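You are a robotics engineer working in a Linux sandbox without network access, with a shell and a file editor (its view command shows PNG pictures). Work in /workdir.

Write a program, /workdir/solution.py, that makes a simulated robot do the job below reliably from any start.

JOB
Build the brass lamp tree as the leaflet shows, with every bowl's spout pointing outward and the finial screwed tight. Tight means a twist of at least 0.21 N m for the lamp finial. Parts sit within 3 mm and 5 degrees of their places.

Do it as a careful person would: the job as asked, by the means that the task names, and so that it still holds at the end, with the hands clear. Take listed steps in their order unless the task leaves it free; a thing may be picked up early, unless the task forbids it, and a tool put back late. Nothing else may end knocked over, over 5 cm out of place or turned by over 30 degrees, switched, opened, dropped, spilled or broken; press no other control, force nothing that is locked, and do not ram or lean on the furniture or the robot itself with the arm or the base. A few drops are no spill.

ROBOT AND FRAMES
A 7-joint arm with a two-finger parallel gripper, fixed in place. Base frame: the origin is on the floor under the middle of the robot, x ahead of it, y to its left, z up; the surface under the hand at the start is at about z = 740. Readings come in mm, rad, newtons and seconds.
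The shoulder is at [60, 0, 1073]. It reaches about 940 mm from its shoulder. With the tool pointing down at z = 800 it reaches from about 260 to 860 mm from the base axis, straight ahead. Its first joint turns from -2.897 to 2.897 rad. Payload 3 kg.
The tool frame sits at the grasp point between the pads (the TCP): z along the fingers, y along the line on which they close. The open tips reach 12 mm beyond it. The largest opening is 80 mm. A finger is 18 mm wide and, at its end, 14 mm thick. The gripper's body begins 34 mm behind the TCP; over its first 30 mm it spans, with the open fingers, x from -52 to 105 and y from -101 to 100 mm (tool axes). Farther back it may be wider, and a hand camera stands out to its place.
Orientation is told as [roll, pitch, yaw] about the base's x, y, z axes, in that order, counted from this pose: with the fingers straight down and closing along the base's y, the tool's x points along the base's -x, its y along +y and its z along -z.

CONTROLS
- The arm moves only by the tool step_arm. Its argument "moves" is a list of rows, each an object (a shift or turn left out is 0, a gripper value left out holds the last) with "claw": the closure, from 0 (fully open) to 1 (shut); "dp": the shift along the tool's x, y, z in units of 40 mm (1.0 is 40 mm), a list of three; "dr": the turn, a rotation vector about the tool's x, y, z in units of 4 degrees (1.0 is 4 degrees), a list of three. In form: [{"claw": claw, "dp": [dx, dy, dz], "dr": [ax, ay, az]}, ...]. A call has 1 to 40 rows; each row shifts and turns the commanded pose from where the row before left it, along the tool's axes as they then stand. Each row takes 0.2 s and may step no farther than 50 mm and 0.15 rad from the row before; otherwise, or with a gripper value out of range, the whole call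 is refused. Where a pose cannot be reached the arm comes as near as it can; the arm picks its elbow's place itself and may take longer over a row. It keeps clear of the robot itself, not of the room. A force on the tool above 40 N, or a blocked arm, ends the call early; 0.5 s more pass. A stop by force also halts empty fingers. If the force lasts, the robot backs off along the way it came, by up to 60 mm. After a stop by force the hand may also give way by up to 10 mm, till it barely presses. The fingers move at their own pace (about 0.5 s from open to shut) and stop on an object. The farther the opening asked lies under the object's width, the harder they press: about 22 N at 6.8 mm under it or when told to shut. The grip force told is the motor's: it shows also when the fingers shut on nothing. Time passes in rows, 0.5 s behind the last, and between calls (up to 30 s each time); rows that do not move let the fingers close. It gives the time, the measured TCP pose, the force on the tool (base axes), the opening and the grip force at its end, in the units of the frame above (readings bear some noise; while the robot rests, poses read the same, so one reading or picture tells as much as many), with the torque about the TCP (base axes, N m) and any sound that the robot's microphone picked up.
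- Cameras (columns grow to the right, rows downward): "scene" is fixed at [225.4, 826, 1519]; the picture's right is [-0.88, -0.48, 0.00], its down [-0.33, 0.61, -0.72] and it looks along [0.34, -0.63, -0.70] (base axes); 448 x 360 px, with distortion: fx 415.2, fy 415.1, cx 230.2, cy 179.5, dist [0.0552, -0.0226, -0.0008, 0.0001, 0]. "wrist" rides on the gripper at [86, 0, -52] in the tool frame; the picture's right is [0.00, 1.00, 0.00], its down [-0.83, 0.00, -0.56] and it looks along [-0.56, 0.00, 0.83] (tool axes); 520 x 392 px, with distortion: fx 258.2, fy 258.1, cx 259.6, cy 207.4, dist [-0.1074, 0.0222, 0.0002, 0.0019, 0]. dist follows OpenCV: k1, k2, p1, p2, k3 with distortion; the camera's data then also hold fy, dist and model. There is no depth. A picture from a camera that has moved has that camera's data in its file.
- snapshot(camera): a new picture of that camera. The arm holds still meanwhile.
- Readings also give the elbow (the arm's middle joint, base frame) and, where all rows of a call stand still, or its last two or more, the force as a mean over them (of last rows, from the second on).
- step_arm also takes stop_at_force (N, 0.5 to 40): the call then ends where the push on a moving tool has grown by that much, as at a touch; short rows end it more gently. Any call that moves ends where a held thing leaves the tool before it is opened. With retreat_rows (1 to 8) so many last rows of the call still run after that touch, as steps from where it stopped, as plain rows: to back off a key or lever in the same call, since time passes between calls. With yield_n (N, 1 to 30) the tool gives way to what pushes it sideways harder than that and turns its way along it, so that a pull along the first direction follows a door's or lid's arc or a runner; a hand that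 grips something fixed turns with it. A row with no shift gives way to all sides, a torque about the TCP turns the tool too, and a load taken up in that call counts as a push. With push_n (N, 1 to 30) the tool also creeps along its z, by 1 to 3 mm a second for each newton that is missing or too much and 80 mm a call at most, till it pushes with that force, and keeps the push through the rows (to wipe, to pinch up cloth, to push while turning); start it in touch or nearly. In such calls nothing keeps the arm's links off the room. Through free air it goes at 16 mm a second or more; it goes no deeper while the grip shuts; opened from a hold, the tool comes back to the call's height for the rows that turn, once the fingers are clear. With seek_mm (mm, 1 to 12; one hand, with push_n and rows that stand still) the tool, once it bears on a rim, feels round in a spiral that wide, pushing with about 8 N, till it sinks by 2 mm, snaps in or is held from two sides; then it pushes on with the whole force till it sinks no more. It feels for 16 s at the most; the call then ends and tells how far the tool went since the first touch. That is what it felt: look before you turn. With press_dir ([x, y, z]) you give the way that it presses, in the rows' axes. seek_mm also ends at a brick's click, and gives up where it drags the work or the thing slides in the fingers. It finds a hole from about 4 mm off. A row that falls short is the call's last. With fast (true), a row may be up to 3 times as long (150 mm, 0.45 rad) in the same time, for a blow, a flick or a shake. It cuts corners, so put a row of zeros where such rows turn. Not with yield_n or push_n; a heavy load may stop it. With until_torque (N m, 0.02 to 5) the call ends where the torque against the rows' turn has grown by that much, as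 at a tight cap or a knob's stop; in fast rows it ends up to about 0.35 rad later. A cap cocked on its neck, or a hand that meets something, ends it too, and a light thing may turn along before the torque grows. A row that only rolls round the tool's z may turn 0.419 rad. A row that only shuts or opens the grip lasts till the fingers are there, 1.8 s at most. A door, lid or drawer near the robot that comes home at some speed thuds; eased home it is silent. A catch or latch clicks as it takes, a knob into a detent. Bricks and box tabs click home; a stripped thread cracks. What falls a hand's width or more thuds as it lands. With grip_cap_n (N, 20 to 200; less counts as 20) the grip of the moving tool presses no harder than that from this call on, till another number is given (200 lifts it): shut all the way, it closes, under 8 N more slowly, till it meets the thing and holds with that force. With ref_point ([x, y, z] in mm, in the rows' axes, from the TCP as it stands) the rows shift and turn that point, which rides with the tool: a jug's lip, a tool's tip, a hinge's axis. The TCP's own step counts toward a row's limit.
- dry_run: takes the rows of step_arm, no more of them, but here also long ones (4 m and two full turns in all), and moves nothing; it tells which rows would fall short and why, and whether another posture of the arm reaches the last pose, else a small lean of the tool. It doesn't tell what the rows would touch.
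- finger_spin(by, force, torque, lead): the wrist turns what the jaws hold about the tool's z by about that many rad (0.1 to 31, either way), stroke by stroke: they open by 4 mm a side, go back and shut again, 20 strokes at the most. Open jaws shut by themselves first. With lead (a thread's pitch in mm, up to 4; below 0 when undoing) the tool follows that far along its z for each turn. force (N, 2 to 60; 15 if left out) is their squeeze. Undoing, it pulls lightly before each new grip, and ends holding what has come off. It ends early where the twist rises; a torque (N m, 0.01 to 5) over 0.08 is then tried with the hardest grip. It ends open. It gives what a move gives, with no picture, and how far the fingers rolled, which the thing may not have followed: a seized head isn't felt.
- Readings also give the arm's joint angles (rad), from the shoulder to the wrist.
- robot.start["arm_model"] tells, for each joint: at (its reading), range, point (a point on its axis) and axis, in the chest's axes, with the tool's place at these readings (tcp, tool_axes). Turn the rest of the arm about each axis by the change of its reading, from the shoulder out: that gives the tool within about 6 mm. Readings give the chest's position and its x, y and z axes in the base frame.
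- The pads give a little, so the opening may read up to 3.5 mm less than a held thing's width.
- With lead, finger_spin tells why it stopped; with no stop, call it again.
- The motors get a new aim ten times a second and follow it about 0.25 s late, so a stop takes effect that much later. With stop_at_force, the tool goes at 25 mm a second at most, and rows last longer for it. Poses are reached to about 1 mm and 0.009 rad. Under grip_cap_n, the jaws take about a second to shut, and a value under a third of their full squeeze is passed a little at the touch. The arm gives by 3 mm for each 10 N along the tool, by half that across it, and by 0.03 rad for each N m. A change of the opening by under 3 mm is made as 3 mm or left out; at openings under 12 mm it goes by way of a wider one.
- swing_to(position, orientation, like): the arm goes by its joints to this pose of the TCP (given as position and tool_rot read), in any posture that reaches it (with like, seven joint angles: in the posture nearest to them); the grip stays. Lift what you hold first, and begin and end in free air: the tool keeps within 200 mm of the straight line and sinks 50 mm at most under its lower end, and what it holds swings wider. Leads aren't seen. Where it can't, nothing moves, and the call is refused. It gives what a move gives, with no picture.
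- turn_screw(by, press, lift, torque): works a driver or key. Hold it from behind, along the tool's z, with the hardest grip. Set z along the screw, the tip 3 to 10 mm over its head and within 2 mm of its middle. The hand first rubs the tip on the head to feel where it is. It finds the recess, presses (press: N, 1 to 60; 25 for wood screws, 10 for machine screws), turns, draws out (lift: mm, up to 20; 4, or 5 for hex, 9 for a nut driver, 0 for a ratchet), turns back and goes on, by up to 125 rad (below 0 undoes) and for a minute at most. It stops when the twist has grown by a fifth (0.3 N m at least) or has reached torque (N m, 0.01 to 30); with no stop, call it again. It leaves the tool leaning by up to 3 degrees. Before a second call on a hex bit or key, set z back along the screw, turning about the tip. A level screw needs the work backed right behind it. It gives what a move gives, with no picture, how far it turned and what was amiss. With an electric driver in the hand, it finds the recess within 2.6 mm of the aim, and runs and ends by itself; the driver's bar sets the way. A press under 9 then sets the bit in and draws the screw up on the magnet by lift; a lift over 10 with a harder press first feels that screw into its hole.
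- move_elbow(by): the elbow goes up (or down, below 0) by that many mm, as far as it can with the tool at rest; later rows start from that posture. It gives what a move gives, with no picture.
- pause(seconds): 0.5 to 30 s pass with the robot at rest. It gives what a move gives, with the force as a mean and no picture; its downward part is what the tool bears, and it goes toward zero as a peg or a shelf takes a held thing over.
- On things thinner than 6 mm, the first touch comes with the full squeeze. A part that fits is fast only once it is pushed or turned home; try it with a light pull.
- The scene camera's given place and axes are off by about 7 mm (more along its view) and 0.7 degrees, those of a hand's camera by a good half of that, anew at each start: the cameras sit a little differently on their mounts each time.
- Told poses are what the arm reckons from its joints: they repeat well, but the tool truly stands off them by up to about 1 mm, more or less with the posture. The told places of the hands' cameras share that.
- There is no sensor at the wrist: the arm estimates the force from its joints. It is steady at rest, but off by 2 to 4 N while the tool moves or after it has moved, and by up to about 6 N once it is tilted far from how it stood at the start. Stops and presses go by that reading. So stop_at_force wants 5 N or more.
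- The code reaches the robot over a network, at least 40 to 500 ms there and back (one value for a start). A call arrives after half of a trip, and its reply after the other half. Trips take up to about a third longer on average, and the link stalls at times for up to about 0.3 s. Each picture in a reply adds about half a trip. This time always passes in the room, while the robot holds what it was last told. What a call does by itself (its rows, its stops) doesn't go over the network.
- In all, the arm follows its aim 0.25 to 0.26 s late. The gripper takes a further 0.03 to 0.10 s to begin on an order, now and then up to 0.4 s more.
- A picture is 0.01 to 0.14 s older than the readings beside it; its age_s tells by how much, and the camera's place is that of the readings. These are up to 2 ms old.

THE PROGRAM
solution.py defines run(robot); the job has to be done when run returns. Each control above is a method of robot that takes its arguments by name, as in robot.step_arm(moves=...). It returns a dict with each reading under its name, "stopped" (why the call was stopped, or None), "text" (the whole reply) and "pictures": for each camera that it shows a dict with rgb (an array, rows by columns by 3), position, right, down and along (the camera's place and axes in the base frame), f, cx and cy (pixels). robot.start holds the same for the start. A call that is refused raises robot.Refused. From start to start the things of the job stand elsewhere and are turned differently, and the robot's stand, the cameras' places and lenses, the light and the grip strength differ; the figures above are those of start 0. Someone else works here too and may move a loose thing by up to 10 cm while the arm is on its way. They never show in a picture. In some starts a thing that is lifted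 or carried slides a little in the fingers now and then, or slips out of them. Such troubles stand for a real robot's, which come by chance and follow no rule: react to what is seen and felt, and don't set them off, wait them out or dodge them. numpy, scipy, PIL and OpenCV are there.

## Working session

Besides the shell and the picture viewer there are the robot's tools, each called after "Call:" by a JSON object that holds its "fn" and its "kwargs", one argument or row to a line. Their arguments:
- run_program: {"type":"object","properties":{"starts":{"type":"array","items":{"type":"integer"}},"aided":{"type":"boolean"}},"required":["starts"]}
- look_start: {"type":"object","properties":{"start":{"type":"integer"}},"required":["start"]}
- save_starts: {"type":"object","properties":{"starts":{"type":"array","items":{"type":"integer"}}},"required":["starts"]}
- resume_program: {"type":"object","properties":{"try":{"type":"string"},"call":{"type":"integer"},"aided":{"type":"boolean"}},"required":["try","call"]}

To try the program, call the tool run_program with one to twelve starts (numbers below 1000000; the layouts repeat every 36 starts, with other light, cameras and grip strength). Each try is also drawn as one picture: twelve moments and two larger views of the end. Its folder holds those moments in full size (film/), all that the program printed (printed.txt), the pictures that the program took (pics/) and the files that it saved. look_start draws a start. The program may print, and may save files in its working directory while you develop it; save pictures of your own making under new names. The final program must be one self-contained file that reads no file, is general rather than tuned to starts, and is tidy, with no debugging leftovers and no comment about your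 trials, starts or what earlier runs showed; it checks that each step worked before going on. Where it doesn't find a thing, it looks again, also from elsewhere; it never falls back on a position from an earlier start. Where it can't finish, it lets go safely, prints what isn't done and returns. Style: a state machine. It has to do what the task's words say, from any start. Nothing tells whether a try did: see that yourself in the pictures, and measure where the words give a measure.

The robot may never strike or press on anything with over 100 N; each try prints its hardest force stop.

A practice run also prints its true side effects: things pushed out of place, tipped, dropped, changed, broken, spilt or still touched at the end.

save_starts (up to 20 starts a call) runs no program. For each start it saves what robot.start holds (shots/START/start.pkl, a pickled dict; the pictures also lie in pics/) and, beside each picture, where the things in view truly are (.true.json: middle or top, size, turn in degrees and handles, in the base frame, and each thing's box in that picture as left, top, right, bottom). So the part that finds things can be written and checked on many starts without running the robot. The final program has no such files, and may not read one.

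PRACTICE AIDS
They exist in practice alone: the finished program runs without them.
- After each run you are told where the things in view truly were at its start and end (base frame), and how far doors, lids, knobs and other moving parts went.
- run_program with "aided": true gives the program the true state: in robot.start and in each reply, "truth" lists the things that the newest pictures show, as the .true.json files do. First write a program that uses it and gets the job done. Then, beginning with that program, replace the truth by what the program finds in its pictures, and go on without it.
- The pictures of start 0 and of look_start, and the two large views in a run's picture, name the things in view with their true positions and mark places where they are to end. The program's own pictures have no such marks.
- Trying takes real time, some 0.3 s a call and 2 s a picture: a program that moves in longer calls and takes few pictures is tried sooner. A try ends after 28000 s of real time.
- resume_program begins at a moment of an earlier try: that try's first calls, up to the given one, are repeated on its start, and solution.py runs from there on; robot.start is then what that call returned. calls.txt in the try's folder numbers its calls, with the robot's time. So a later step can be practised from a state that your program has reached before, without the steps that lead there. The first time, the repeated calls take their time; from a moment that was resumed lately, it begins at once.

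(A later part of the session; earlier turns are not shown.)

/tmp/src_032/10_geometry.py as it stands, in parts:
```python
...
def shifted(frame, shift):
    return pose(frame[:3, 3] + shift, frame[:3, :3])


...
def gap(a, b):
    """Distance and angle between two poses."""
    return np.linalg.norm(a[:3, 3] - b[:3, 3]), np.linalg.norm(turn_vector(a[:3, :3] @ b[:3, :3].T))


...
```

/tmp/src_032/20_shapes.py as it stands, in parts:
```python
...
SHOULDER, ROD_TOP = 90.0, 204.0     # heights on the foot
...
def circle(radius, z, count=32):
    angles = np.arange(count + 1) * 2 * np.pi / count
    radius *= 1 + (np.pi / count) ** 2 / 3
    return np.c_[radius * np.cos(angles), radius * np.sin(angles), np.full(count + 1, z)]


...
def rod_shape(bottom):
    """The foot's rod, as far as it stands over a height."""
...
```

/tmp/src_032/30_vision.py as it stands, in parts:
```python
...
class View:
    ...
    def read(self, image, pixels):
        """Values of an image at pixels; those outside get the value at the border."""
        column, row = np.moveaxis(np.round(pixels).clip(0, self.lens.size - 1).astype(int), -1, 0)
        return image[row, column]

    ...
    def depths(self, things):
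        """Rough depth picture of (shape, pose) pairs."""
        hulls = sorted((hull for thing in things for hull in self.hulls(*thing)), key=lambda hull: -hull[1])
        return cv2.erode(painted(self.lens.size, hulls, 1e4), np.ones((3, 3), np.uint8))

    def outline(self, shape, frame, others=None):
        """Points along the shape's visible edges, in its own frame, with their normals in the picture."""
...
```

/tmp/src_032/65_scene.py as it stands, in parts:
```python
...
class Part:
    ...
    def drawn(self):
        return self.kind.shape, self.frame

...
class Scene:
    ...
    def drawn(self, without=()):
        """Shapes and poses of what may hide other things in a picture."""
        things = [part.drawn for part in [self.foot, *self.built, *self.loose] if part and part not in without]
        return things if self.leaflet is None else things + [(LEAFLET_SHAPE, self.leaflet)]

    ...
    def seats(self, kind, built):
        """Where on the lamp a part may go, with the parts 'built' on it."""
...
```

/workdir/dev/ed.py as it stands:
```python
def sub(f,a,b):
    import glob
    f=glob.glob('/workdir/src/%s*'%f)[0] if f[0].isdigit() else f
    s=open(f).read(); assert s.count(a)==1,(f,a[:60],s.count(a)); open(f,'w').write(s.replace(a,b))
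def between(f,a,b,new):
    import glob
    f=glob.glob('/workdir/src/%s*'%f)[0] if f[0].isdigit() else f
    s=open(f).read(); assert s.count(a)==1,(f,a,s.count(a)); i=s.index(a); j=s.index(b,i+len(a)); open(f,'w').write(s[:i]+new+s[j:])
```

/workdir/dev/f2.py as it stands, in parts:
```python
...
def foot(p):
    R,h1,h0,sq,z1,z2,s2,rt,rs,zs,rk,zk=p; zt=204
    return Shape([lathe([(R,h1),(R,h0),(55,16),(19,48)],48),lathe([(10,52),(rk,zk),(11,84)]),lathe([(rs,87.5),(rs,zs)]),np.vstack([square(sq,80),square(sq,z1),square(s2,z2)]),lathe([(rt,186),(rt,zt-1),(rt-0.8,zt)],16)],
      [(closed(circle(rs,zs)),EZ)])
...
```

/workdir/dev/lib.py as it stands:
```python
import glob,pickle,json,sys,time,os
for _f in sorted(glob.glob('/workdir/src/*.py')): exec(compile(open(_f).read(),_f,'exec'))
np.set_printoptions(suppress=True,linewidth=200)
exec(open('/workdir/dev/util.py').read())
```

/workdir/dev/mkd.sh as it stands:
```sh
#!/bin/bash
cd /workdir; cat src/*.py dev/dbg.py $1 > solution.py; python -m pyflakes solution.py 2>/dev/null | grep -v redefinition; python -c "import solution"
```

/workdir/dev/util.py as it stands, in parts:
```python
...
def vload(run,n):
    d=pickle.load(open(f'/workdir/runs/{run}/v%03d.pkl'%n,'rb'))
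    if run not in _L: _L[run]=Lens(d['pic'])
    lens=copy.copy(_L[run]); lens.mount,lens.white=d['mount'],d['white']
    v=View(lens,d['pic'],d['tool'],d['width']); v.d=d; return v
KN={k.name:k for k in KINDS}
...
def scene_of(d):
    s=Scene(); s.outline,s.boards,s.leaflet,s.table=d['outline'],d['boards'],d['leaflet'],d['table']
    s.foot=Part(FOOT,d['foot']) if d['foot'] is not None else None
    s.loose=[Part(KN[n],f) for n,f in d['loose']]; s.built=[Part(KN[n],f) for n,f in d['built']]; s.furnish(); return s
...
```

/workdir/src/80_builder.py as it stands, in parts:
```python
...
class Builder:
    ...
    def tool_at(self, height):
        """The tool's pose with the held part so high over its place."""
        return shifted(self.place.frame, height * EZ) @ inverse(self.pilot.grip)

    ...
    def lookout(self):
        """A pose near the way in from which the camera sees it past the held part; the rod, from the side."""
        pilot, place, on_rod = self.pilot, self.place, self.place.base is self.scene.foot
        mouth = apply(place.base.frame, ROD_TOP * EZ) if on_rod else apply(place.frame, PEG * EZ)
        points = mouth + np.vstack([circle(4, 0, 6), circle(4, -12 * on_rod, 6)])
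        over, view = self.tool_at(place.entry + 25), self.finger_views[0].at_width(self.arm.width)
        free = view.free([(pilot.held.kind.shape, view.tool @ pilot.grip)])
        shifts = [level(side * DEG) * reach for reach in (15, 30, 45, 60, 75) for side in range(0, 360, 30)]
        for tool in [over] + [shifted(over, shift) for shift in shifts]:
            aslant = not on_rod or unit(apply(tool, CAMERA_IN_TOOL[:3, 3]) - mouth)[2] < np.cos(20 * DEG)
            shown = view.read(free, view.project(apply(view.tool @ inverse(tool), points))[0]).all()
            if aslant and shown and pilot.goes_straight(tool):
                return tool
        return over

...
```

View /workdir/v/a.png

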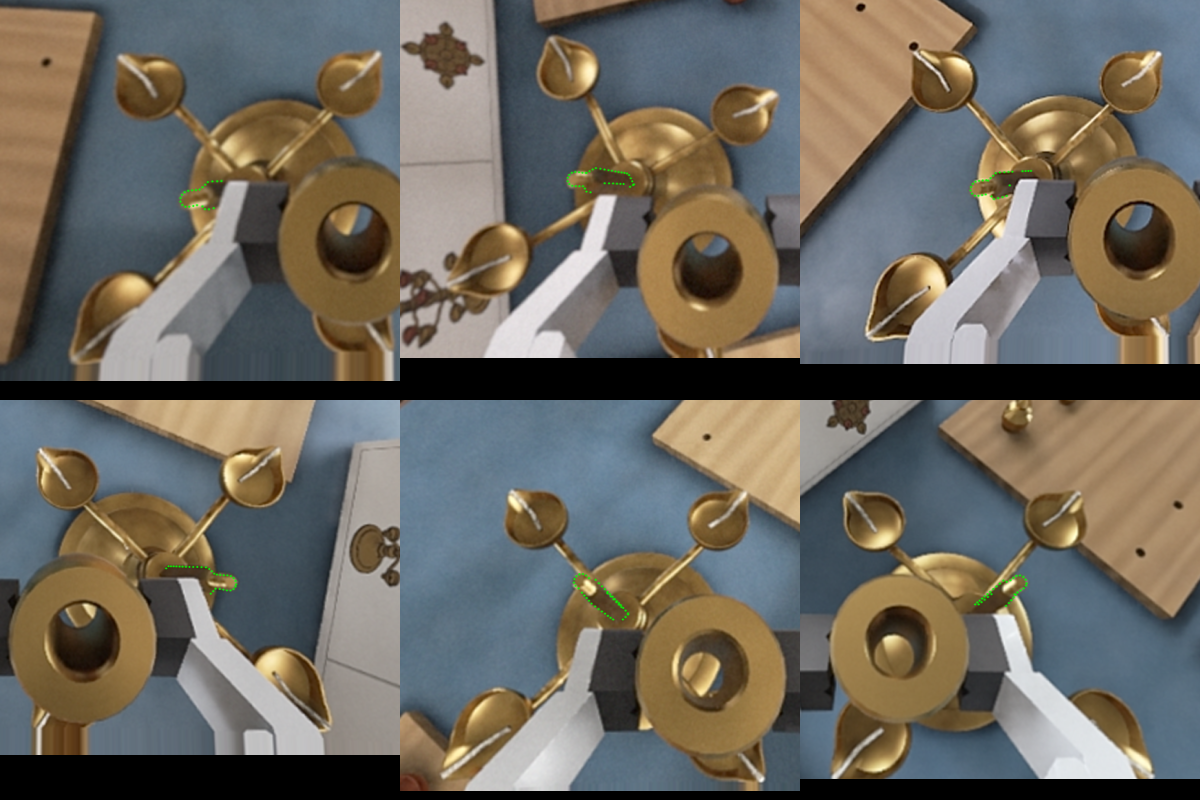

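```bash
cd /workdir; python - <<'E'
exec(open('dev/ed.py').read())
sub('80',"""        points = mouth + np.vstack([circle(4, 0, 6), circle(4, -12 * on_rod, 6)])
        over, view""","""        over, view""")
sub('80',"""        for tool in [over] + [shifted(over, shift) for shift in shifts]:
""","""        tools = [over] + [shifted(over, shift) for shift in shifts]
        for length, tool in itertools.product((35, 12) if on_rod else (0,), tools):
            points = mouth + np.vstack([circle(4, 0, 6), circle(4, -length, 6)])
""")
E
cd dev; cat > r6.py <<'E'
from lib import *
import re,types
for d in sorted(glob.glob('../runs/032_*')+glob.glob('../runs/030_*')):
    run=os.path.basename(d); row=[]
    for m in re.finditer(r'base v(\d+) foot .* s([\d.]+)',open(d+'/log.txt').read()):
        v=vload(run,int(m.group(1))); sc=scene_of(v.d['scene']); kind,grip=v.d['held']; kind=KN[kind]
        B=Builder.__new__(Builder); B.scene=sc; B.finger_views=[v]; B.arm=types.SimpleNamespace(width=v.width)
        B.pilot=types.SimpleNamespace(held=Part(kind,None),grip=grip,goes_straight=lambda t:True)
        B.place=min(sc.seats(kind,sc.built),key=lambda p:gap(p.frame,v.tool@grip)[1])
        t=B.lookout(); over=B.tool_at(B.place.entry+25)
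        w=copy.copy(v); w.tool=t
        bottom = max([SHOULDER] + [part.kind.seat + part.kind.shape.points[:, 2].max() for part in sc.built])
        oth=[*sc.drawn([sc.foot]),(kind.shape,t@grip)]
        n=len(w.outline(rod_shape(bottom),sc.foot.frame,w.depths(oth))[0])
        row.append('%s:%d@%.0f(%.0f)'%(kind.name[0],n,gap(t,over)[0],gap(v.tool,over)[0]))
    print(run,*row)
E
python r6.py
```

```text
030_start114 w:51@60(60) s:48@60(60) n:57@0(1) f:44@0(0)
030_start118 w:26@60(59) s:54@60(60) n:54@0(0) f:41@0(0)
030_start125 w:54@75(0) w:53@60(60)
030_start126 w:58@60(60) s:64@60(60) n:39@60(60) f:41@0(1)
030_start127 w:31@60(60) s:56@75(60) n:56@0(1) f:39@0(0)
030_start128 w:42@60(60) s:55@60(60) n:56@0(0) f:36@0(0)
030_start131 w:37@60(59) s:49@60(60) n:57@0(0) f:39@0(0)
030_start132 w:43@60(61) s:53@60(60) n:70@0(0) f:39@0(1)
030_start134 w:47@60(60) s:48@60(61) n:35@30(30) f:47@0(1)
030_start135 w:37@60(60) s:44@60(59) n:58@0(1) f:41@0(0)
030_start136 w:58@75(75) s:55@60(59) n:54@0(1) f:34@0(0)
030_start137 w:79@75(59) s:65@15(15) n:69@0(0) f:45@0(0)
032_start216 w:45@60(60) s:99@0(0) n:66@0(0) f:40@0(1)
032_start217 w:46@60(60) s:201@0(1) n:66@0(0) f:39@0(0)
032_start218 w:37@60(59) s:46@60(60) n:66@0(1) f:29@0(1)
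032_start220 w:50@60(60) s:46@60(59) s:51@60(60) n:83@0(0) f:36@0(0)
032_start221 w:52@60(60) s:47@60(75) n:40@15(15) f:42@0(0)
032_start225 w:49@60(59) s:57@60(60) n:57@0(0) f:46@0(1)
032_start228 w:46@60(59) s:57@60(61) n:56@0(1) f:43@0(1)
032_start229 w:35@60(60) s:211@0(0) n:53@0(0) f:40@0(0)
032_start241 w:40@60(60) s:225@0(1) n:79@0(0) f:41@0(0)
032_start243 w:30@60(60) s:34@60(59) n:52@0(1) f:40@0(0)
032_start247 w:41@60(60) s:45@60(60) n:63@0(1) f:36@0(0)
032_start249 w:37@60(60) s:46@60(61) n:42@15(15) f:42@0(0)
```

```bash
cd /workdir; cat src/00_head.py src/50_arm.py src/70_travel.py
```

```text
"""Builds the brass lamp tree: wide cross, brass bowls, stem, narrow cross, copper bowls, finial."""
import collections
import contextlib
import copy
import functools
import itertools
import typing

import cv2
import numpy as np
from scipy.spatial import ConvexHull
from scipy.spatial.transform import Rotation

# --------------------------------------------------------------------------
# The arm: its joints, and the calls that move it.
# --------------------------------------------------------------------------
WIDEST = 80.0


class Joints:
    """Forward and inverse kinematics, for many poses at a time."""

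    def __init__(self, start):
        model = start['arm_model']
        chest = pose(start['chest position'], np.array(start['chest axes']).T)
        self.zero = np.array(model['at'])
        self.points = apply(chest, model['point'])
        self.axes = unit(np.array(model['axis']) @ chest[:3, :3].T)
        self.tool = chest @ pose(model['tcp'], Rotation.from_matrix(np.array(model['tool_axes']).T).as_matrix())
        self.low, self.high = (np.array(model['range']) + [0.08, -0.08]).T
        self.low[3] = 0.6       # keeps the elbow from stretching
        self.shoulder = self.points[0]

    def forward(self, angles):
        """Tool poses, and each joint's point and axis."""
        frames, points, axes = np.tile(np.eye(4), (len(angles), 1, 1)), [], []
        for point, axis, change in zip(self.points, self.axes, (angles - self.zero).T):
            points.append(frames[:, :3, :3] @ point + frames[:, :3, 3])
            axes.append(frames[:, :3, :3] @ axis)
            link = np.tile(np.eye(4), (len(angles), 1, 1))
            link[:, :3, :3] = Rotation.from_rotvec(change[:, None] * axis).as_matrix()
            link[:, :3, 3] = point - link[:, :3, :3] @ point
            frames = frames @ link
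        return frames @ self.tool, np.stack(points, 1), np.stack(axes, 1)

    def strain(self, angles):
        """Grows from 0 as joints near their ends, and as the elbow and the forearm roll aside."""
        room = np.minimum(angles - self.low, self.high - angles)
        return (np.maximum(1 - room / 0.45, 0) ** 2).sum(-1) + 0.25 * angles[..., 2] ** 2 + 0.1 * angles[..., 4] ** 2

    def inverse(self, goals, seeds=None, rounds=40):
        """Joint angles for tool poses, and which poses they reach. Without seeds, easy postures are sought."""
        goals = np.asarray(goals)
        angles = self.first_guess(goals) if seeds is None else np.array(seeds, float)
        for count in range(rounds):
            tools, points, axes = self.forward(angles)
            twist = Rotation.from_matrix(goals[:, :3, :3] @ tools[:, :3, :3].transpose(0, 2, 1)).as_rotvec()
            error = np.c_[(goals - tools)[:, :3, 3] / 300, twist]
            slopes = np.concatenate([np.cross(axes, tools[:, None, :3, 3] - points) / 300, axes], 2)
            back = slopes @ np.linalg.inv(slopes.transpose(0, 2, 1) @ slopes + 2e-3 * np.eye(6))
            change = (back @ error[..., None])[..., 0]
            if seeds is None and count < rounds - 8:
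                nudged = angles[:, None] + 1e-3 * np.eye(7)
                wish = -80 * (self.strain(nudged) - self.strain(angles)[:, None])[..., None]
                change += (wish - back @ (slopes.transpose(0, 2, 1) @ wish))[..., 0]
            change /= np.maximum(np.abs(change).max(1, keepdims=True) / 0.4, 1)
            angles = np.clip(angles + change, self.low, self.high)
        return angles, np.abs(error).max(1) < 2e-3

    def first_guess(self, goals):
        bearing = heading((goals[:, :3, 3] - 200 * goals[:, :3, 2] - self.shoulder).T)
        roll = wrap(bearing - heading(goals[:, :3, 1].T) + np.pi / 2 - self.middle_roll) + self.middle_roll
        angles = np.tile([0, 0.3, 0, 1.9, 0, 0.95, 0], (len(goals), 1))
        angles[:, 0], angles[:, 6] = bearing, roll
        return angles

    @property
    def middle_roll(self):
        return (self.low[6] + self.high[6]) / 2


class Arm:
    def __init__(self, robot):
        self.robot, self.claw = robot, 0.0
        self.joints = Joints(robot.start)
        self.lens = Lens(robot.start['pictures']['wrist'])
        self.note(robot.start)

    def note(self, reply, aim=None):
        """Takes in the readings of a reply. The aim is the commanded pose, if the call ran to its end."""
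        self.tool = pose(reply['position'], Rotation.from_euler('xyz', reply['tool_rot']).as_matrix() @ TOOL_DOWN)
        self.angles, self.width = np.array(reply['joint angles']), reply['grip_width']
        self.stopped, self.clock = reply['stopped'], reply['clock']
        kept = aim is not None and not self.stopped and gap(aim, self.tool)[0] < 6
        self.aim, self.settled = aim if kept else self.tool, False

    def line(self, goal, step=20.0, rest=3, about=np.zeros(3), **options):
        """Goes straight to a pose, at step mm a row. The point 'about' of the tool frame is the one to go straight."""
        start, end = self.aim @ pose(about), goal @ pose(about)
        distance, angle = gap(start, end)
        count = int(max(distance / step, angle / min(0.12, step / 100))) + 1
        poses = [between(start, end, k / count) @ pose(-about) for k in range(count + 1)] + [goal] * rest
        rows = [inverse(a) @ b for a, b in zip(poses, poses[1:])]
        rows = [{'claw': self.claw, 'dp': (row[:3, 3] / 40).tolist(),
                 'dr': (turn_vector(row[:3, :3]) / (4 * DEG)).tolist()} for row in rows]
        for first in range(0, len(rows), 40):
            reply = self.robot.step_arm(moves=rows[first:first + 40], **options)
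            self.note(reply, poses[min(first + 40, len(rows))])
            if self.stopped:
                return False
        self.settled = rest >= 3
        return True

    def home_in(self, goal):
        """Goes to a pose and takes out what friction in the joints leaves over."""
        reached = self.line(goal, step=10)
        for _ in range(3):
            distance, angle = gap(goal, self.tool)
            if not reached or distance > 6 or (distance < 0.3 and angle < 0.3 * DEG):
                break
            reached = self.line(goal @ inverse(self.tool) @ self.aim)
        return reached

    def swing(self, goal, angles):
        orientation = Rotation.from_matrix(goal[:3, :3] @ TOOL_DOWN).as_euler('xyz')
        self.note(self.robot.swing_to(position=goal[:3, 3].tolist(), orientation=orientation.tolist(),
                                      like=angles.tolist()), goal)
        return not self.stopped

    def grip(self, width):
        claw = float(np.clip(1 - width / WIDEST, 0, 1))
        if claw != self.claw:
            self.claw = claw
            self.note(self.robot.step_arm(moves=[{'claw': claw}] * 3), self.aim)
            self.settled = True

    def seek(self, reach):
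        """Presses the held part down lightly and feels round for the way in."""
        self.note(self.robot.step_arm(moves=[{'claw': self.claw}] * 5, push_n=8, seek_mm=reach,
                                      press_dir=(-self.aim[2, :3]).tolist()))

    def spin(self, angle, torque):
        """Screws in what is between the fingers. Tells how far they rolled, and if the twist rose to the torque."""
        reply = self.robot.finger_spin(by=angle, force=15, torque=torque, lead=THREAD_PITCH)
        self.note(reply)
        self.claw = 1 - self.width / WIDEST
        twisted = 'twist' in (self.stopped or '')
        if self.stopped and not twisted:
            raise Trouble('the fingers were stopped at the finial')
        return reply.get('fingers rolled', 0), twisted

    def rest(self, seconds=0.5):
        self.note(self.robot.pause(seconds=seconds), self.aim)
        self.settled = True

    def look(self):
        if not self.settled:
            self.rest()
        return View(self.lens, self.robot.snapshot(camera='wrist')['pictures']['wrist'], self.tool, self.width)


# --------------------------------------------------------------------------
# Getting the hand from place to place.
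# --------------------------------------------------------------------------
APPROACH = 45.0     # the hand comes and goes straight over this distance
FINGER_ROOM = 5.0   # the least by which the fingers open beyond a part's width


class Trouble(Exception):
    """A step did not go as planned."""


class Unreachable(Trouble):
    """There is no way to a pose; the arm has not moved."""


def up_the_pads(tools):
    """The direction nearest to straight up that runs along the pads."""
    across = tools[..., :3, 1]
    return unit(EZ - across * across[..., 2:])


class Pilot:
    SWING_ROOM = 18.0   # swings keep this much more distance
    CRUISE = 125.0      # and this height over the table

    def __init__(self, arm, scene):
        self.arm, self.scene, self.joints = arm, scene, arm.joints
        self.held = None    # the part in the fingers, and its pose in the tool frame
        self.grip = np.eye(4)

    def way_out(self, tools, built):
        """The direction in which the hand leaves a grasp: upward, but straight back from under the lamp's arms."""
        under = self.scene.under_lamp(tools[..., :3, 3]) & bool(built)
        return np.where(under[..., None], -tools[..., :3, 2], up_the_pads(tools))

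    def side_step(self, tools):
        """A level shift away from the lamp."""
        return 70 * unit((tools - self.scene.foot.frame)[..., :3, 3] * [1, 1, 0])

    def rising(self, tools, boxes, lamp, obstacles):
        """What it costs to rise past the lamp from some poses: straight up, or else after a side step."""
        cost = 0.3 * crowding(lamp, sweep(tools, 200 * EZ, 12), boxes)
        blocked = np.flatnonzero(np.isinf(cost) & self.scene.under_lamp(tools[:, :3, 3], 60))
        if len(blocked):
            steps = sweep(tools[blocked], self.side_step(tools[blocked]), 12)
            paths = np.concatenate([steps, sweep(steps[:, -1], 200 * EZ, 12)], 1)
            cost[blocked] = 4 + 0.3 * crowding(obstacles, paths, boxes)
        return cost

    def postures(self, tools, obstacles, shift=None):
        """Joint angles for tool poses (at the end of a straight shift, if given) and what they cost."""
        angles, reached = self.joints.inverse(tools)
        cost = self.joints.strain(angles) + link_crowding(obstacles, self.joints, angles)
        if shift is not None:
            first = angles
            angles, also = self.joints.inverse(sweep(tools, shift, 1e4)[:, -1], first, 14)
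            reached &= also & (np.abs(angles - first).max(1) < 0.35 + np.linalg.norm(shift, axis=-1) / 200)
            cost = np.maximum(cost, self.joints.strain(angles) + link_crowding(obstacles, self.joints, angles))
        return angles, np.where(reached, cost, np.inf)

    def path_is_clear(self, tools, angles=None, extra=0.0):
        obstacles = self.scene.obstacles(without=[self.held])
        cost = crowding(obstacles, tools[None], hand_boxes(self.arm.width), extra)[0]
        if self.held and np.isfinite(cost):
            cost += crowding(obstacles, (tools @ self.grip)[None], self.held.kind.boxes, extra)[0]
        if angles is not None:
            cost += link_crowding(obstacles, self.joints, angles, extra / 2).max()
        return np.isfinite(cost)

    def joint_path(self, start, end):
        angles = np.linspace(start, end, int(np.abs(end - start).max() / 0.035) + 3)
        return self.joints.forward(angles)[0], angles

    def swing_is_clear(self, start, end):
        return self.path_is_clear(*self.joint_path(start, end), self.SWING_ROOM)

    def raised(self, tool, angles, height):
        """The corners of a way up from a tool pose to a height, and the posture at its end. Where need be,
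        the way slants, or begins with a side step."""
        rise = height - tool[2, 3]
        if rise < 10:
            return [tool], angles
        inward = heading(self.joints.shoulder - tool[:3, 3])
        starts = [[tool]] + ([[tool, shifted(tool, self.side_step(tool))]] if self.scene.built else [])
        slants = [(0, 0), (0.4, 0), (0.8, 0), (0.4, 180), *itertools.product((0.4, 0.8), (45, -45, 90, -90, 135, -135))]
        for (slant, side), start in itertools.product(slants, starts):
            corners = start + [shifted(start[-1], rise * (EZ + slant * level(inward + side * DEG)))]
            path = np.vstack([sweep([a], (b - a)[:3, 3], 12)[0, 1:] for a, b in zip(corners, corners[1:])])
            over, reached = self.joints.inverse(corners[1:], [angles] * len(start), 20)
            if reached.all() and np.abs(over - angles).max() < 0.35 + rise / 200 and self.path_is_clear(path, None, -1):
                return corners, over[-1]
        return None

    def travel(self, goal, angles):
        """Up, across by the joints, and down again, no higher than the things in the way demand."""
        lowest = max(min(self.arm.tool[2, 3], goal[2, 3]), self.scene.table + self.CRUISE)
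        for by_middle, height in itertools.product((False, True), np.arange(lowest, lowest + 401, 50)):
            start = self.raised(self.arm.aim, self.arm.angles, height)
            end = start and self.raised(goal, angles, height)
            if not end:
                continue
            stops = [start[1], end[1]]
            if by_middle:
                halfway = (start[1] + end[1]) / 2
                stops.insert(1, np.array([halfway[0], -0.15, 0, 2.0, 0, 1.2, halfway[6]]))
            if all(self.swing_is_clear(a, b) for a, b in zip(stops, stops[1:])):
                for corner in start[0][1:]:
                    self.go(corner, step=35, rest=0)
                for stop in stops[1:-1]:
                    self.swing(self.joints.forward(stop[None])[0][0], stop)
                self.swing(end[0][-1], end[1])
                for corner in end[0][-2::-1]:
                    self.go(corner, step=20)
                return
        raise Unreachable('there is no free way for the arm')

    def swing(self, goal, angles, depth=0):
        """Swings by the joints, in shorter stretches where the tool would stray far from the straight line."""
        tools, stops = self.joint_path(self.arm.angles, angles)
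        spots = tools[:, :3, 3]
        stray = np.linalg.norm(spots - np.linspace(spots[0], spots[-1], len(spots)), axis=1).max()
        if stray < 150 and spots[:, 2].min() > min(spots[0, 2], spots[-1, 2]) - 35:
            try:
                if not self.arm.swing(goal, angles):
                    raise Trouble('the arm was stopped on its way')
                return
            except self.arm.robot.Refused:
                pass
        if depth >= 3:
            raise Trouble('the arm refuses the way')
        half = len(stops) // 2
        self.swing(tools[half], stops[half], depth + 1)
        self.swing(goal, angles, depth + 1)

    def go(self, goal, **options):
        if not self.arm.line(goal, **options):
            raise Trouble('the arm was stopped on its way')

    def goes_straight(self, goal):
        """Whether the straight way to a pose is free and within reach."""
        tools = np.array([between(self.arm.aim, goal, share) for share in np.linspace(0, 1, 12)])
        return self.joints.inverse(tools[-1:], [self.arm.angles], 20)[1][0] and self.path_is_clear(tools[1:], None, 2)

    def reach(self, goal, angles):
        """Goes straight if the goal is near, the way free and the posture alike, else travels."""
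        distance, angle = gap(self.arm.aim, goal)
        alike = np.abs(angles - self.arm.angles).max() < 1.0
        if distance < 160 and angle < 50 * DEG and alike and self.goes_straight(goal):
            self.go(goal, step=25)
        else:
            self.travel(goal, angles)

    def reach_pose(self, goal):
        angles, cost = self.postures([goal], self.scene.obstacles([self.held]))
        if np.isinf(cost[0]):
            raise Unreachable('a pose is out of reach')
        self.reach(goal, angles[0])

    def dropped(self):
        return self.arm.width < 2

    def rise(self):
        """Lifts the hand straight up over the lamp's height, or as far as nothing known is in the way."""
        if self.scene.built and self.scene.under_lamp(self.arm.aim[:3, 3], 60):
            return
        fixed, boxes = self.scene.lamp() + self.scene.furniture, hand_boxes(self.arm.width)
        path = sweep([self.arm.aim], EZ * max(self.scene.table + ROD_TOP + 80 - self.arm.aim[2, 3], 0), 10)[0]
        free = np.isfinite(crowding(fixed, path[:, None], boxes, -2)) & self.joints.inverse(path)[1]
        self.arm.line(path[np.argmin(np.r_[True, True, free[2:], False]) - 1], step=15)

    def set_down(self, taken):
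        """Lowers the held part until it touches: on a free spot if it can, with the hand leaning as at 'taken'."""
        shoulder, boxes = self.joints.shoulder, hand_boxes(self.arm.width + 12)

        def lowest(spot, axes):
            corners = np.vstack([cuboid(*box) for box in boxes]) @ axes.T
            return pose([*spot[:2], self.scene.table + 2.5 - corners[:, 2].min()], axes)

        for spot, swerve in itertools.product(self.scene.free_spots(self.held, shoulder), (0, 60, -60, 120, -120, 180)):
            about = heading(spot - shoulder) - heading(taken[:3, 3] - shoulder) + swerve * DEG
            path = sweep([lowest(spot, turn(EZ * about) @ taken[:3, :3])], 70 * EZ)
            if np.isfinite(crowding(self.scene.obstacles([self.held]), path, boxes)[0]):
                with contextlib.suppress(Unreachable):
                    self.reach_pose(path[0, -1])
                    break
        self.arm.line(lowest(self.arm.aim[:3, 3], self.arm.aim[:3, :3]), step=3, stop_at_force=7)

    def opening(self, tool, width, part):
        """The widest opening, round a part of some width, that leaves the hand room on its way from and to a pose."""
        obstacles = self.scene.obstacles([part])
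        path = sweep([tool], self.way_out(tool, self.scene.built) * APPROACH)

        def cost(room):
            boxes = hand_boxes(width + room)
            crowded = crowding(obstacles, path, boxes) + self.rising(path[:, -1], boxes, obstacles, obstacles)
            return crowded[0] - room / 25

        return min(width + min((FINGER_ROOM, 8, 12, 16), key=cost), WIDEST)

    def view_of(self, target, distances, slopes, unlike=(), without=(), sides=np.arange(0, 360, 20) * DEG):
        """Takes a picture of a point from a free, near place, from another side than the views 'unlike'.
        Distances and slopes (degrees down) are in the order of liking."""
        choices = list(itertools.product(enumerate(distances), enumerate(slopes), sides))
        tools = np.array([looking(target, distance, side, slope * DEG) for (_, distance), (_, slope), side in choices])
        cost = np.array([0.5 * a + 0.25 * b for (a, _), (b, _), _ in choices])
        eyes = (tools @ CAMERA_IN_TOOL)[:, :3, 3]
        for view in unlike:
            apart = np.arccos(np.clip(unit(eyes - target) @ unit(view.camera[:3, 3] - target), -1, 1))
            cost += 6 * np.maximum(1 - apart / (40 * DEG), 0)
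        for obstacle in self.scene.lamp([part for part in self.scene.built if part not in without]):
            if self.scene.foot not in without or obstacle is not self.scene.foot.made:
                cost += 2.5 * hidden_share(obstacle.points[::3], eyes, target)
        obstacles = self.scene.obstacles()
        cost += 0.3 * crowding(obstacles, tools[:, None], hand_boxes(self.arm.width), self.SWING_ROOM + 2)
        best = np.argsort(cost)[:120]
        angles, strain = self.postures(tools[best], obstacles)
        cost = cost[best] + strain + 0.25 * np.abs(angles - self.arm.angles).max(1)
        for choice in np.argsort(cost)[:4]:
            if np.isfinite(cost[choice]):
                try:
                    self.reach(tools[best[choice]], angles[choice])
                    return self.arm.look()
                except Unreachable:
                    continue
        raise Unreachable('there is no place to look from')

    def views_of(self, count, target, distances, slopes, without):
        """Pictures of a point from several sides."""
        views = []
        for _ in range(count):
            views.append(self.view_of(target, distances, slopes, views, without))
        return views


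def looking(target, distance, side, slope):
    """The tool pose whose camera looks at a point from the heading 'side', down by 'slope'."""
    tool = hand((0, 0, 0), side, slope - 55.8 * DEG)
    camera = tool @ CAMERA_IN_TOOL
    return shifted(tool, target - camera[:3, 2] * distance - camera[:3, 3])


def hidden_share(points, eyes, target):
    """Roughly how much of a small thing at the target these points hide from each eye."""
    lines = unit(eyes - target)
    along = lines @ (points - target).T
    aside = np.sqrt(np.maximum(((points - target) ** 2).sum(1) - along ** 2, 0))
    return np.minimum(((along > 20) & (aside < 26)).sum(1) / 20, 1)
```

```bash
cd /workdir; cat src/75_planner.py
```

```text
# --------------------------------------------------------------------------
# Choosing a grasp that works both where a part lies and where it is to go.
# --------------------------------------------------------------------------
MOST_LEAN = 72 * DEG


class Move(typing.NamedTuple):
    cost: float
    part: Part
    hold: Grasp
    places: list


def suited(holds, places):
    """The holds with which the hand comes from above at one of the places."""
    upward = np.array([place.frame[2, :3] for place in places])
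    return [hold for hold in holds if (upward @ hold.tool[:3, 2]).min() < -np.cos(MOST_LEAN)]


class Planner:
    DETOUR = 4.0    # the cost of setting a part down to take it anew

    def __init__(self, pilot):
        self.pilot, self.scene = pilot, pilot.scene
        self.used = []      # the tool poses of the grasps so far

    def access(self, part, frames, holds, built, rise=APPROACH, wanted=True):
        """What it costs to bring the hand to a part and away again: a table by its frames and the holds."""
        frames = np.asarray(frames)
        tools = frames[:, None] @ np.array([hold.tool for hold in holds])
        widths = np.broadcast_to([hold.width for hold in holds], tools.shape[:2])
        usable = wanted & (-tools[..., 2, 2] > np.cos(MOST_LEAN)) & (np.abs(tools[..., 2, 1]) < np.sin(25 * DEG))
        cost = np.where(usable, 1 + tools[..., 2, 2] + 6 * tools[..., 2, 1] ** 2, np.inf)
        obstacles = self.scene.obstacles([part], built)
        lamp = self.scene.lamp([other for other in built if other is not part])
        ways = self.pilot.way_out(tools, built) * rise
        for width in np.unique(widths[usable]):
            boxes, rows = hand_boxes(width + FINGER_ROOM), np.nonzero(usable & (widths == width))
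            paths = sweep(tools[rows], ways[rows])
            extra = crowding(obstacles, paths, boxes)
            alive = np.isfinite(extra)
            if alive.any():
                extra[alive] += self.pilot.rising(paths[alive, -1], boxes, lamp, obstacles)
            if alive.any() and part is not self.pilot.held:
                past_part = np.linalg.inv(frames)[rows[0][alive], None] @ paths[alive, :4]
                extra[alive] += 0.3 * crowding([part.kind.alone], past_part, boxes)
            cost[rows] += extra
        rows = np.nonzero(np.isfinite(cost))
        if len(rows[0]):
            cost[rows] += self.pilot.postures(tools[rows], obstacles, ways[rows])[1]
        return cost

    def placing(self, part, places, holds, built):
        """The same for places. Where the rod is in the hand's way, a part is let go early and slides down the rest.
        Gives the costs, and how far it slides."""
        entry, own = places[0].entry, np.array([[place.cost] for place in places])
        cost = np.full((len(places), len(holds)), np.inf)
        slides = np.zeros(cost.shape)
        for slide in [0, *np.arange(6, entry - 35, 6)]:
            frames = [shifted(place.frame, slide * EZ) for place in places]
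            rise = max(APPROACH, entry - slide + 10)
            higher = self.access(part, frames, holds, built, rise, np.isinf(cost)) + own + slide / 8
            slides[higher < cost] = slide
            cost = np.minimum(cost, higher)
            if cost.min() < 1 + slide / 8:
                break
        return cost, slides

    def targets(self, kind, built):
        """A kind's seats. A bowl may also go into its ring askew, to be turned there."""
        seats = self.scene.seats(kind, built)
        askew = [seat._replace(frame=seat.frame @ spin(angle * DEG), cost=2.5) for seat in seats for angle in (-45, 45)]
        return seats + askew if isinstance(kind, Bowl) else seats

    def disfavour(self, part, holds):
        """What speaks against holds: their own cost, and that the like has been tried on the same spot."""
        tools = part.frame @ np.array([hold.tool for hold in holds])
        cost = np.array([hold.cost for hold in holds], float)
        for used in self.used:
            near = np.linalg.norm(tools[:, :3, 3] - used[:3, 3], axis=1) < 10
            cost += near & ((tools[:, :3, :3] * used[:3, :3]).sum((1, 2)) > 1 + 2 * np.cos(22 * DEG))
        return cost

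    def takeable(self, part, holds, built, places=None, most=40):
        """The best holds on a part, with their costs. Those that can't suit the places are left out."""
        holds = suited(holds, places) if places else holds
        if not holds:
            return [], np.zeros(0)
        cost = self.access(part, [part.frame], holds, built)[0] + self.disfavour(part, holds)
        best = [k for k in np.argsort(cost) if np.isfinite(cost[k])]
        best = best[:most // 2] + best[most // 2::len(best) // most * 2 + 1]
        return [holds[k] for k in best], cost[best]

    def any_holds(self, part):
        """The best holds with which a part can be lifted at all, with their costs."""
        holds, cost = self.takeable(part, part.kind.holds, self.scene.built, most=12)
        if holds and cost[0] < 3 or isinstance(part.kind, Cross):
            return holds, cost
        return self.takeable(part, holds + part.kind.pinches(part.frame), self.scene.built, most=12)

    def direct(self, part, places, built, holds=None):
        """The best move of a part to one of the places, or None."""
        holds, taking = self.takeable(part, holds or part.kind.holds, built, places)
        if holds:
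            cost = taking + self.placing(part, places, holds, built)[0].min(0)
            if np.isfinite(cost.min()):
                return Move(cost.min(), part, holds[cost.argmin()], places)
        return None

    def table_places(self, part, spot, frame):
        """Ways to set a part down on a spot: much as it lies at 'frame', or more upright."""
        kind = part.kind
        lying, roll = min(kind.tilts, key=lambda rest: abs(rest - tilt(frame))), -heading(-frame[2, :2])
        return [Place(kind.resting(spot, side * DEG, rest, roll if rest else 0))
                for rest in kind.tilts[kind.tilts <= lying] for side in range(0, 360, 20)]

    def aside(self, part, later):
        """The best move to a free spot from where the part can be mounted once the parts 'later' are on the lamp."""
        if part.upturned:
            return self.flip(part)
        holds, taking = self.any_holds(part)
        targets, moves = self.targets(part.kind, later), []
        for spot in self.scene.free_spots(part, self.pilot.joints.shoulder) if holds else []:
            places = self.table_places(part, spot, part.frame)
            there = taking + self.placing(part, places, holds, self.scene.built)[0]
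            onward = self.onward(part, places, np.isfinite(there.min(1)), targets, later)
            cost = self.DETOUR + there + onward[:, None]
            if np.isfinite(cost.min()):
                moves.append(Move(cost.min(), part, holds[cost.min(0).argmin()],
                                  [place._replace(cost=extra) for place, extra in zip(places, onward)]))
            if moves and (len(moves) == 3 or moves[-1].cost < self.DETOUR + 5):
                break
        return min(moves, key=lambda move: move.cost, default=None)

    def onward(self, part, places, wanted, targets, later):
        """For each place on the table, what it will cost to mount the part from there."""
        cost = np.full(len(places), np.inf)
        for lying in {round(tilt(place.frame), 2) for place, ok in zip(places, wanted) if ok}:
            rows = [k for k, place in enumerate(places) if wanted[k] and round(tilt(place.frame), 2) == lying]
            up = places[rows[0]].frame[2, :3]
            holds = suited(suited(part.kind.holds, targets), [places[rows[0]]])
            holds = [hold for hold in holds if abs(up @ hold.tool[:3, 1]) < 0.1]
            holds = sorted(holds, key=lambda hold: hold.cost + up @ hold.tool[:3, 2])[:60]
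            taking = self.access(part, [places[k].frame for k in rows], holds, later) + [hold.cost for hold in holds]
            best = [k for k in np.argsort(taking.min(0))[:24] if np.isfinite(taking[:, k].min())]
            if best:
                mounting = self.placing(part, targets, [holds[k] for k in best], later)[0].min(0)
                cost[rows] = (taking[:, best] + mounting).min(1)
        return cost

    def flip(self, part):
        """A move that stands an upturned bowl on its edge, from where it rolls onto its side."""
        for spot in self.scene.free_spots(part, self.pilot.joints.shoulder):
            places = [Place(part.kind.resting(spot + 2 * EZ, side * DEG, lying * DEG, roll * DEG),
                            cost=(lying - 85) / 10 + ((roll - 180) / 70) ** 2)
                      for side in range(0, 360, 30) for lying in (85, 92, 99) for roll in range(75, 286, 15)]
            move = self.direct(part, places, self.scene.built, part.kind.peg_holds)
            if move:
                return move._replace(cost=move.cost + 2 * self.DETOUR)
        return None

    def lifting_out(self, part):
        """A move that takes an upturned bowl, as it is, to where there is room to flip it, or None."""
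        for spot in self.scene.free_spots(part, self.pilot.joints.shoulder) if part.upturned else []:
            places = [Place(part.kind.resting(spot, side * DEG, np.pi)) for side in range(0, 360, 30)]
            move = self.direct(part, places, self.scene.built, part.kind.peg_holds + part.kind.steep_peg_holds)
            if move:
                return move
        return None

    def adjusting(self, part):
        """A move that brings a part of the lamp to its seat without lifting it off, or None."""
        seat = self.scene.seat_of(part)
        holds, taking = self.takeable(part, part.kind.holds, self.scene.built)
        if holds:
            frames = [between(part.frame, seat.frame, share) for share in (0.33, 0.67, 1)]
            tools, joints = np.array([hold.tool for hold in holds]), self.pilot.joints
            angles, reached = joints.inverse(seat.frame @ tools, joints.inverse(part.frame @ tools)[0], 20)
            turning = np.where(reached, 4 * joints.strain(angles), np.inf)
            cost = taking + turning + self.access(part, frames, holds, self.scene.built).max(0)
            if np.isfinite(cost.min()):
                return Move(cost.min(), part, holds[cost.argmin()], [seat])
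        return None

    def making_room(self, part):
        """A move that takes a neighbour out of the way of a part, or None."""
        away = {other: np.linalg.norm(other.middle - part.middle) for other in self.scene.loose if other is not part}
        for other in sorted((other for other in away if away[other] < 200), key=away.get)[:3]:
            self.scene.loose.remove(other)
            helps = self.flip(part) if part.upturned else self.any_holds(part)[0]
            self.scene.loose.append(other)
            move = helps and self.aside(other, self.scene.lamp_before(other.kind))
            if move:
                return move
        return None

    def next_move(self, part):
        """The best move that brings a part onto the lamp or nearer to that, or None."""
        move = None if part.upturned else self.direct(part, self.targets(part.kind, self.scene.built), self.scene.built)
        if move and move.cost < self.DETOUR + 4:
            return move
        moves = filter(None, [move, self.aside(part, self.scene.built)])
        return min(moves, key=lambda move: move.cost, default=None) or self.making_room(part) or self.lifting_out(part)

    def clearing(self, part):
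        """A move that takes a part away from where the growing lamp would hem it in, or None if there is no need."""
        if np.linalg.norm((part.middle - self.scene.foot.middle)[:2]) > 260:
            return None
        later = self.scene.lamp_before(part.kind)
        awkward = part.upturned or self.scene.under_lamp(part.middle)
        stay = None if awkward else self.direct(part, self.targets(part.kind, later), later)
        if stay and stay.cost < self.DETOUR + 3:
            return None
        move = self.aside(part, later)
        if stay:
            return move if move and move.cost < stay.cost + 1 else None
        return move or self.making_room(part) or self.lifting_out(part)
```

```bash
cd /workdir; awk 'length>120' src/*.py; dev/mkd.sh; rm -rf /tmp/src_033; cp -r src /tmp/src_033
```

```text
(no output)
```

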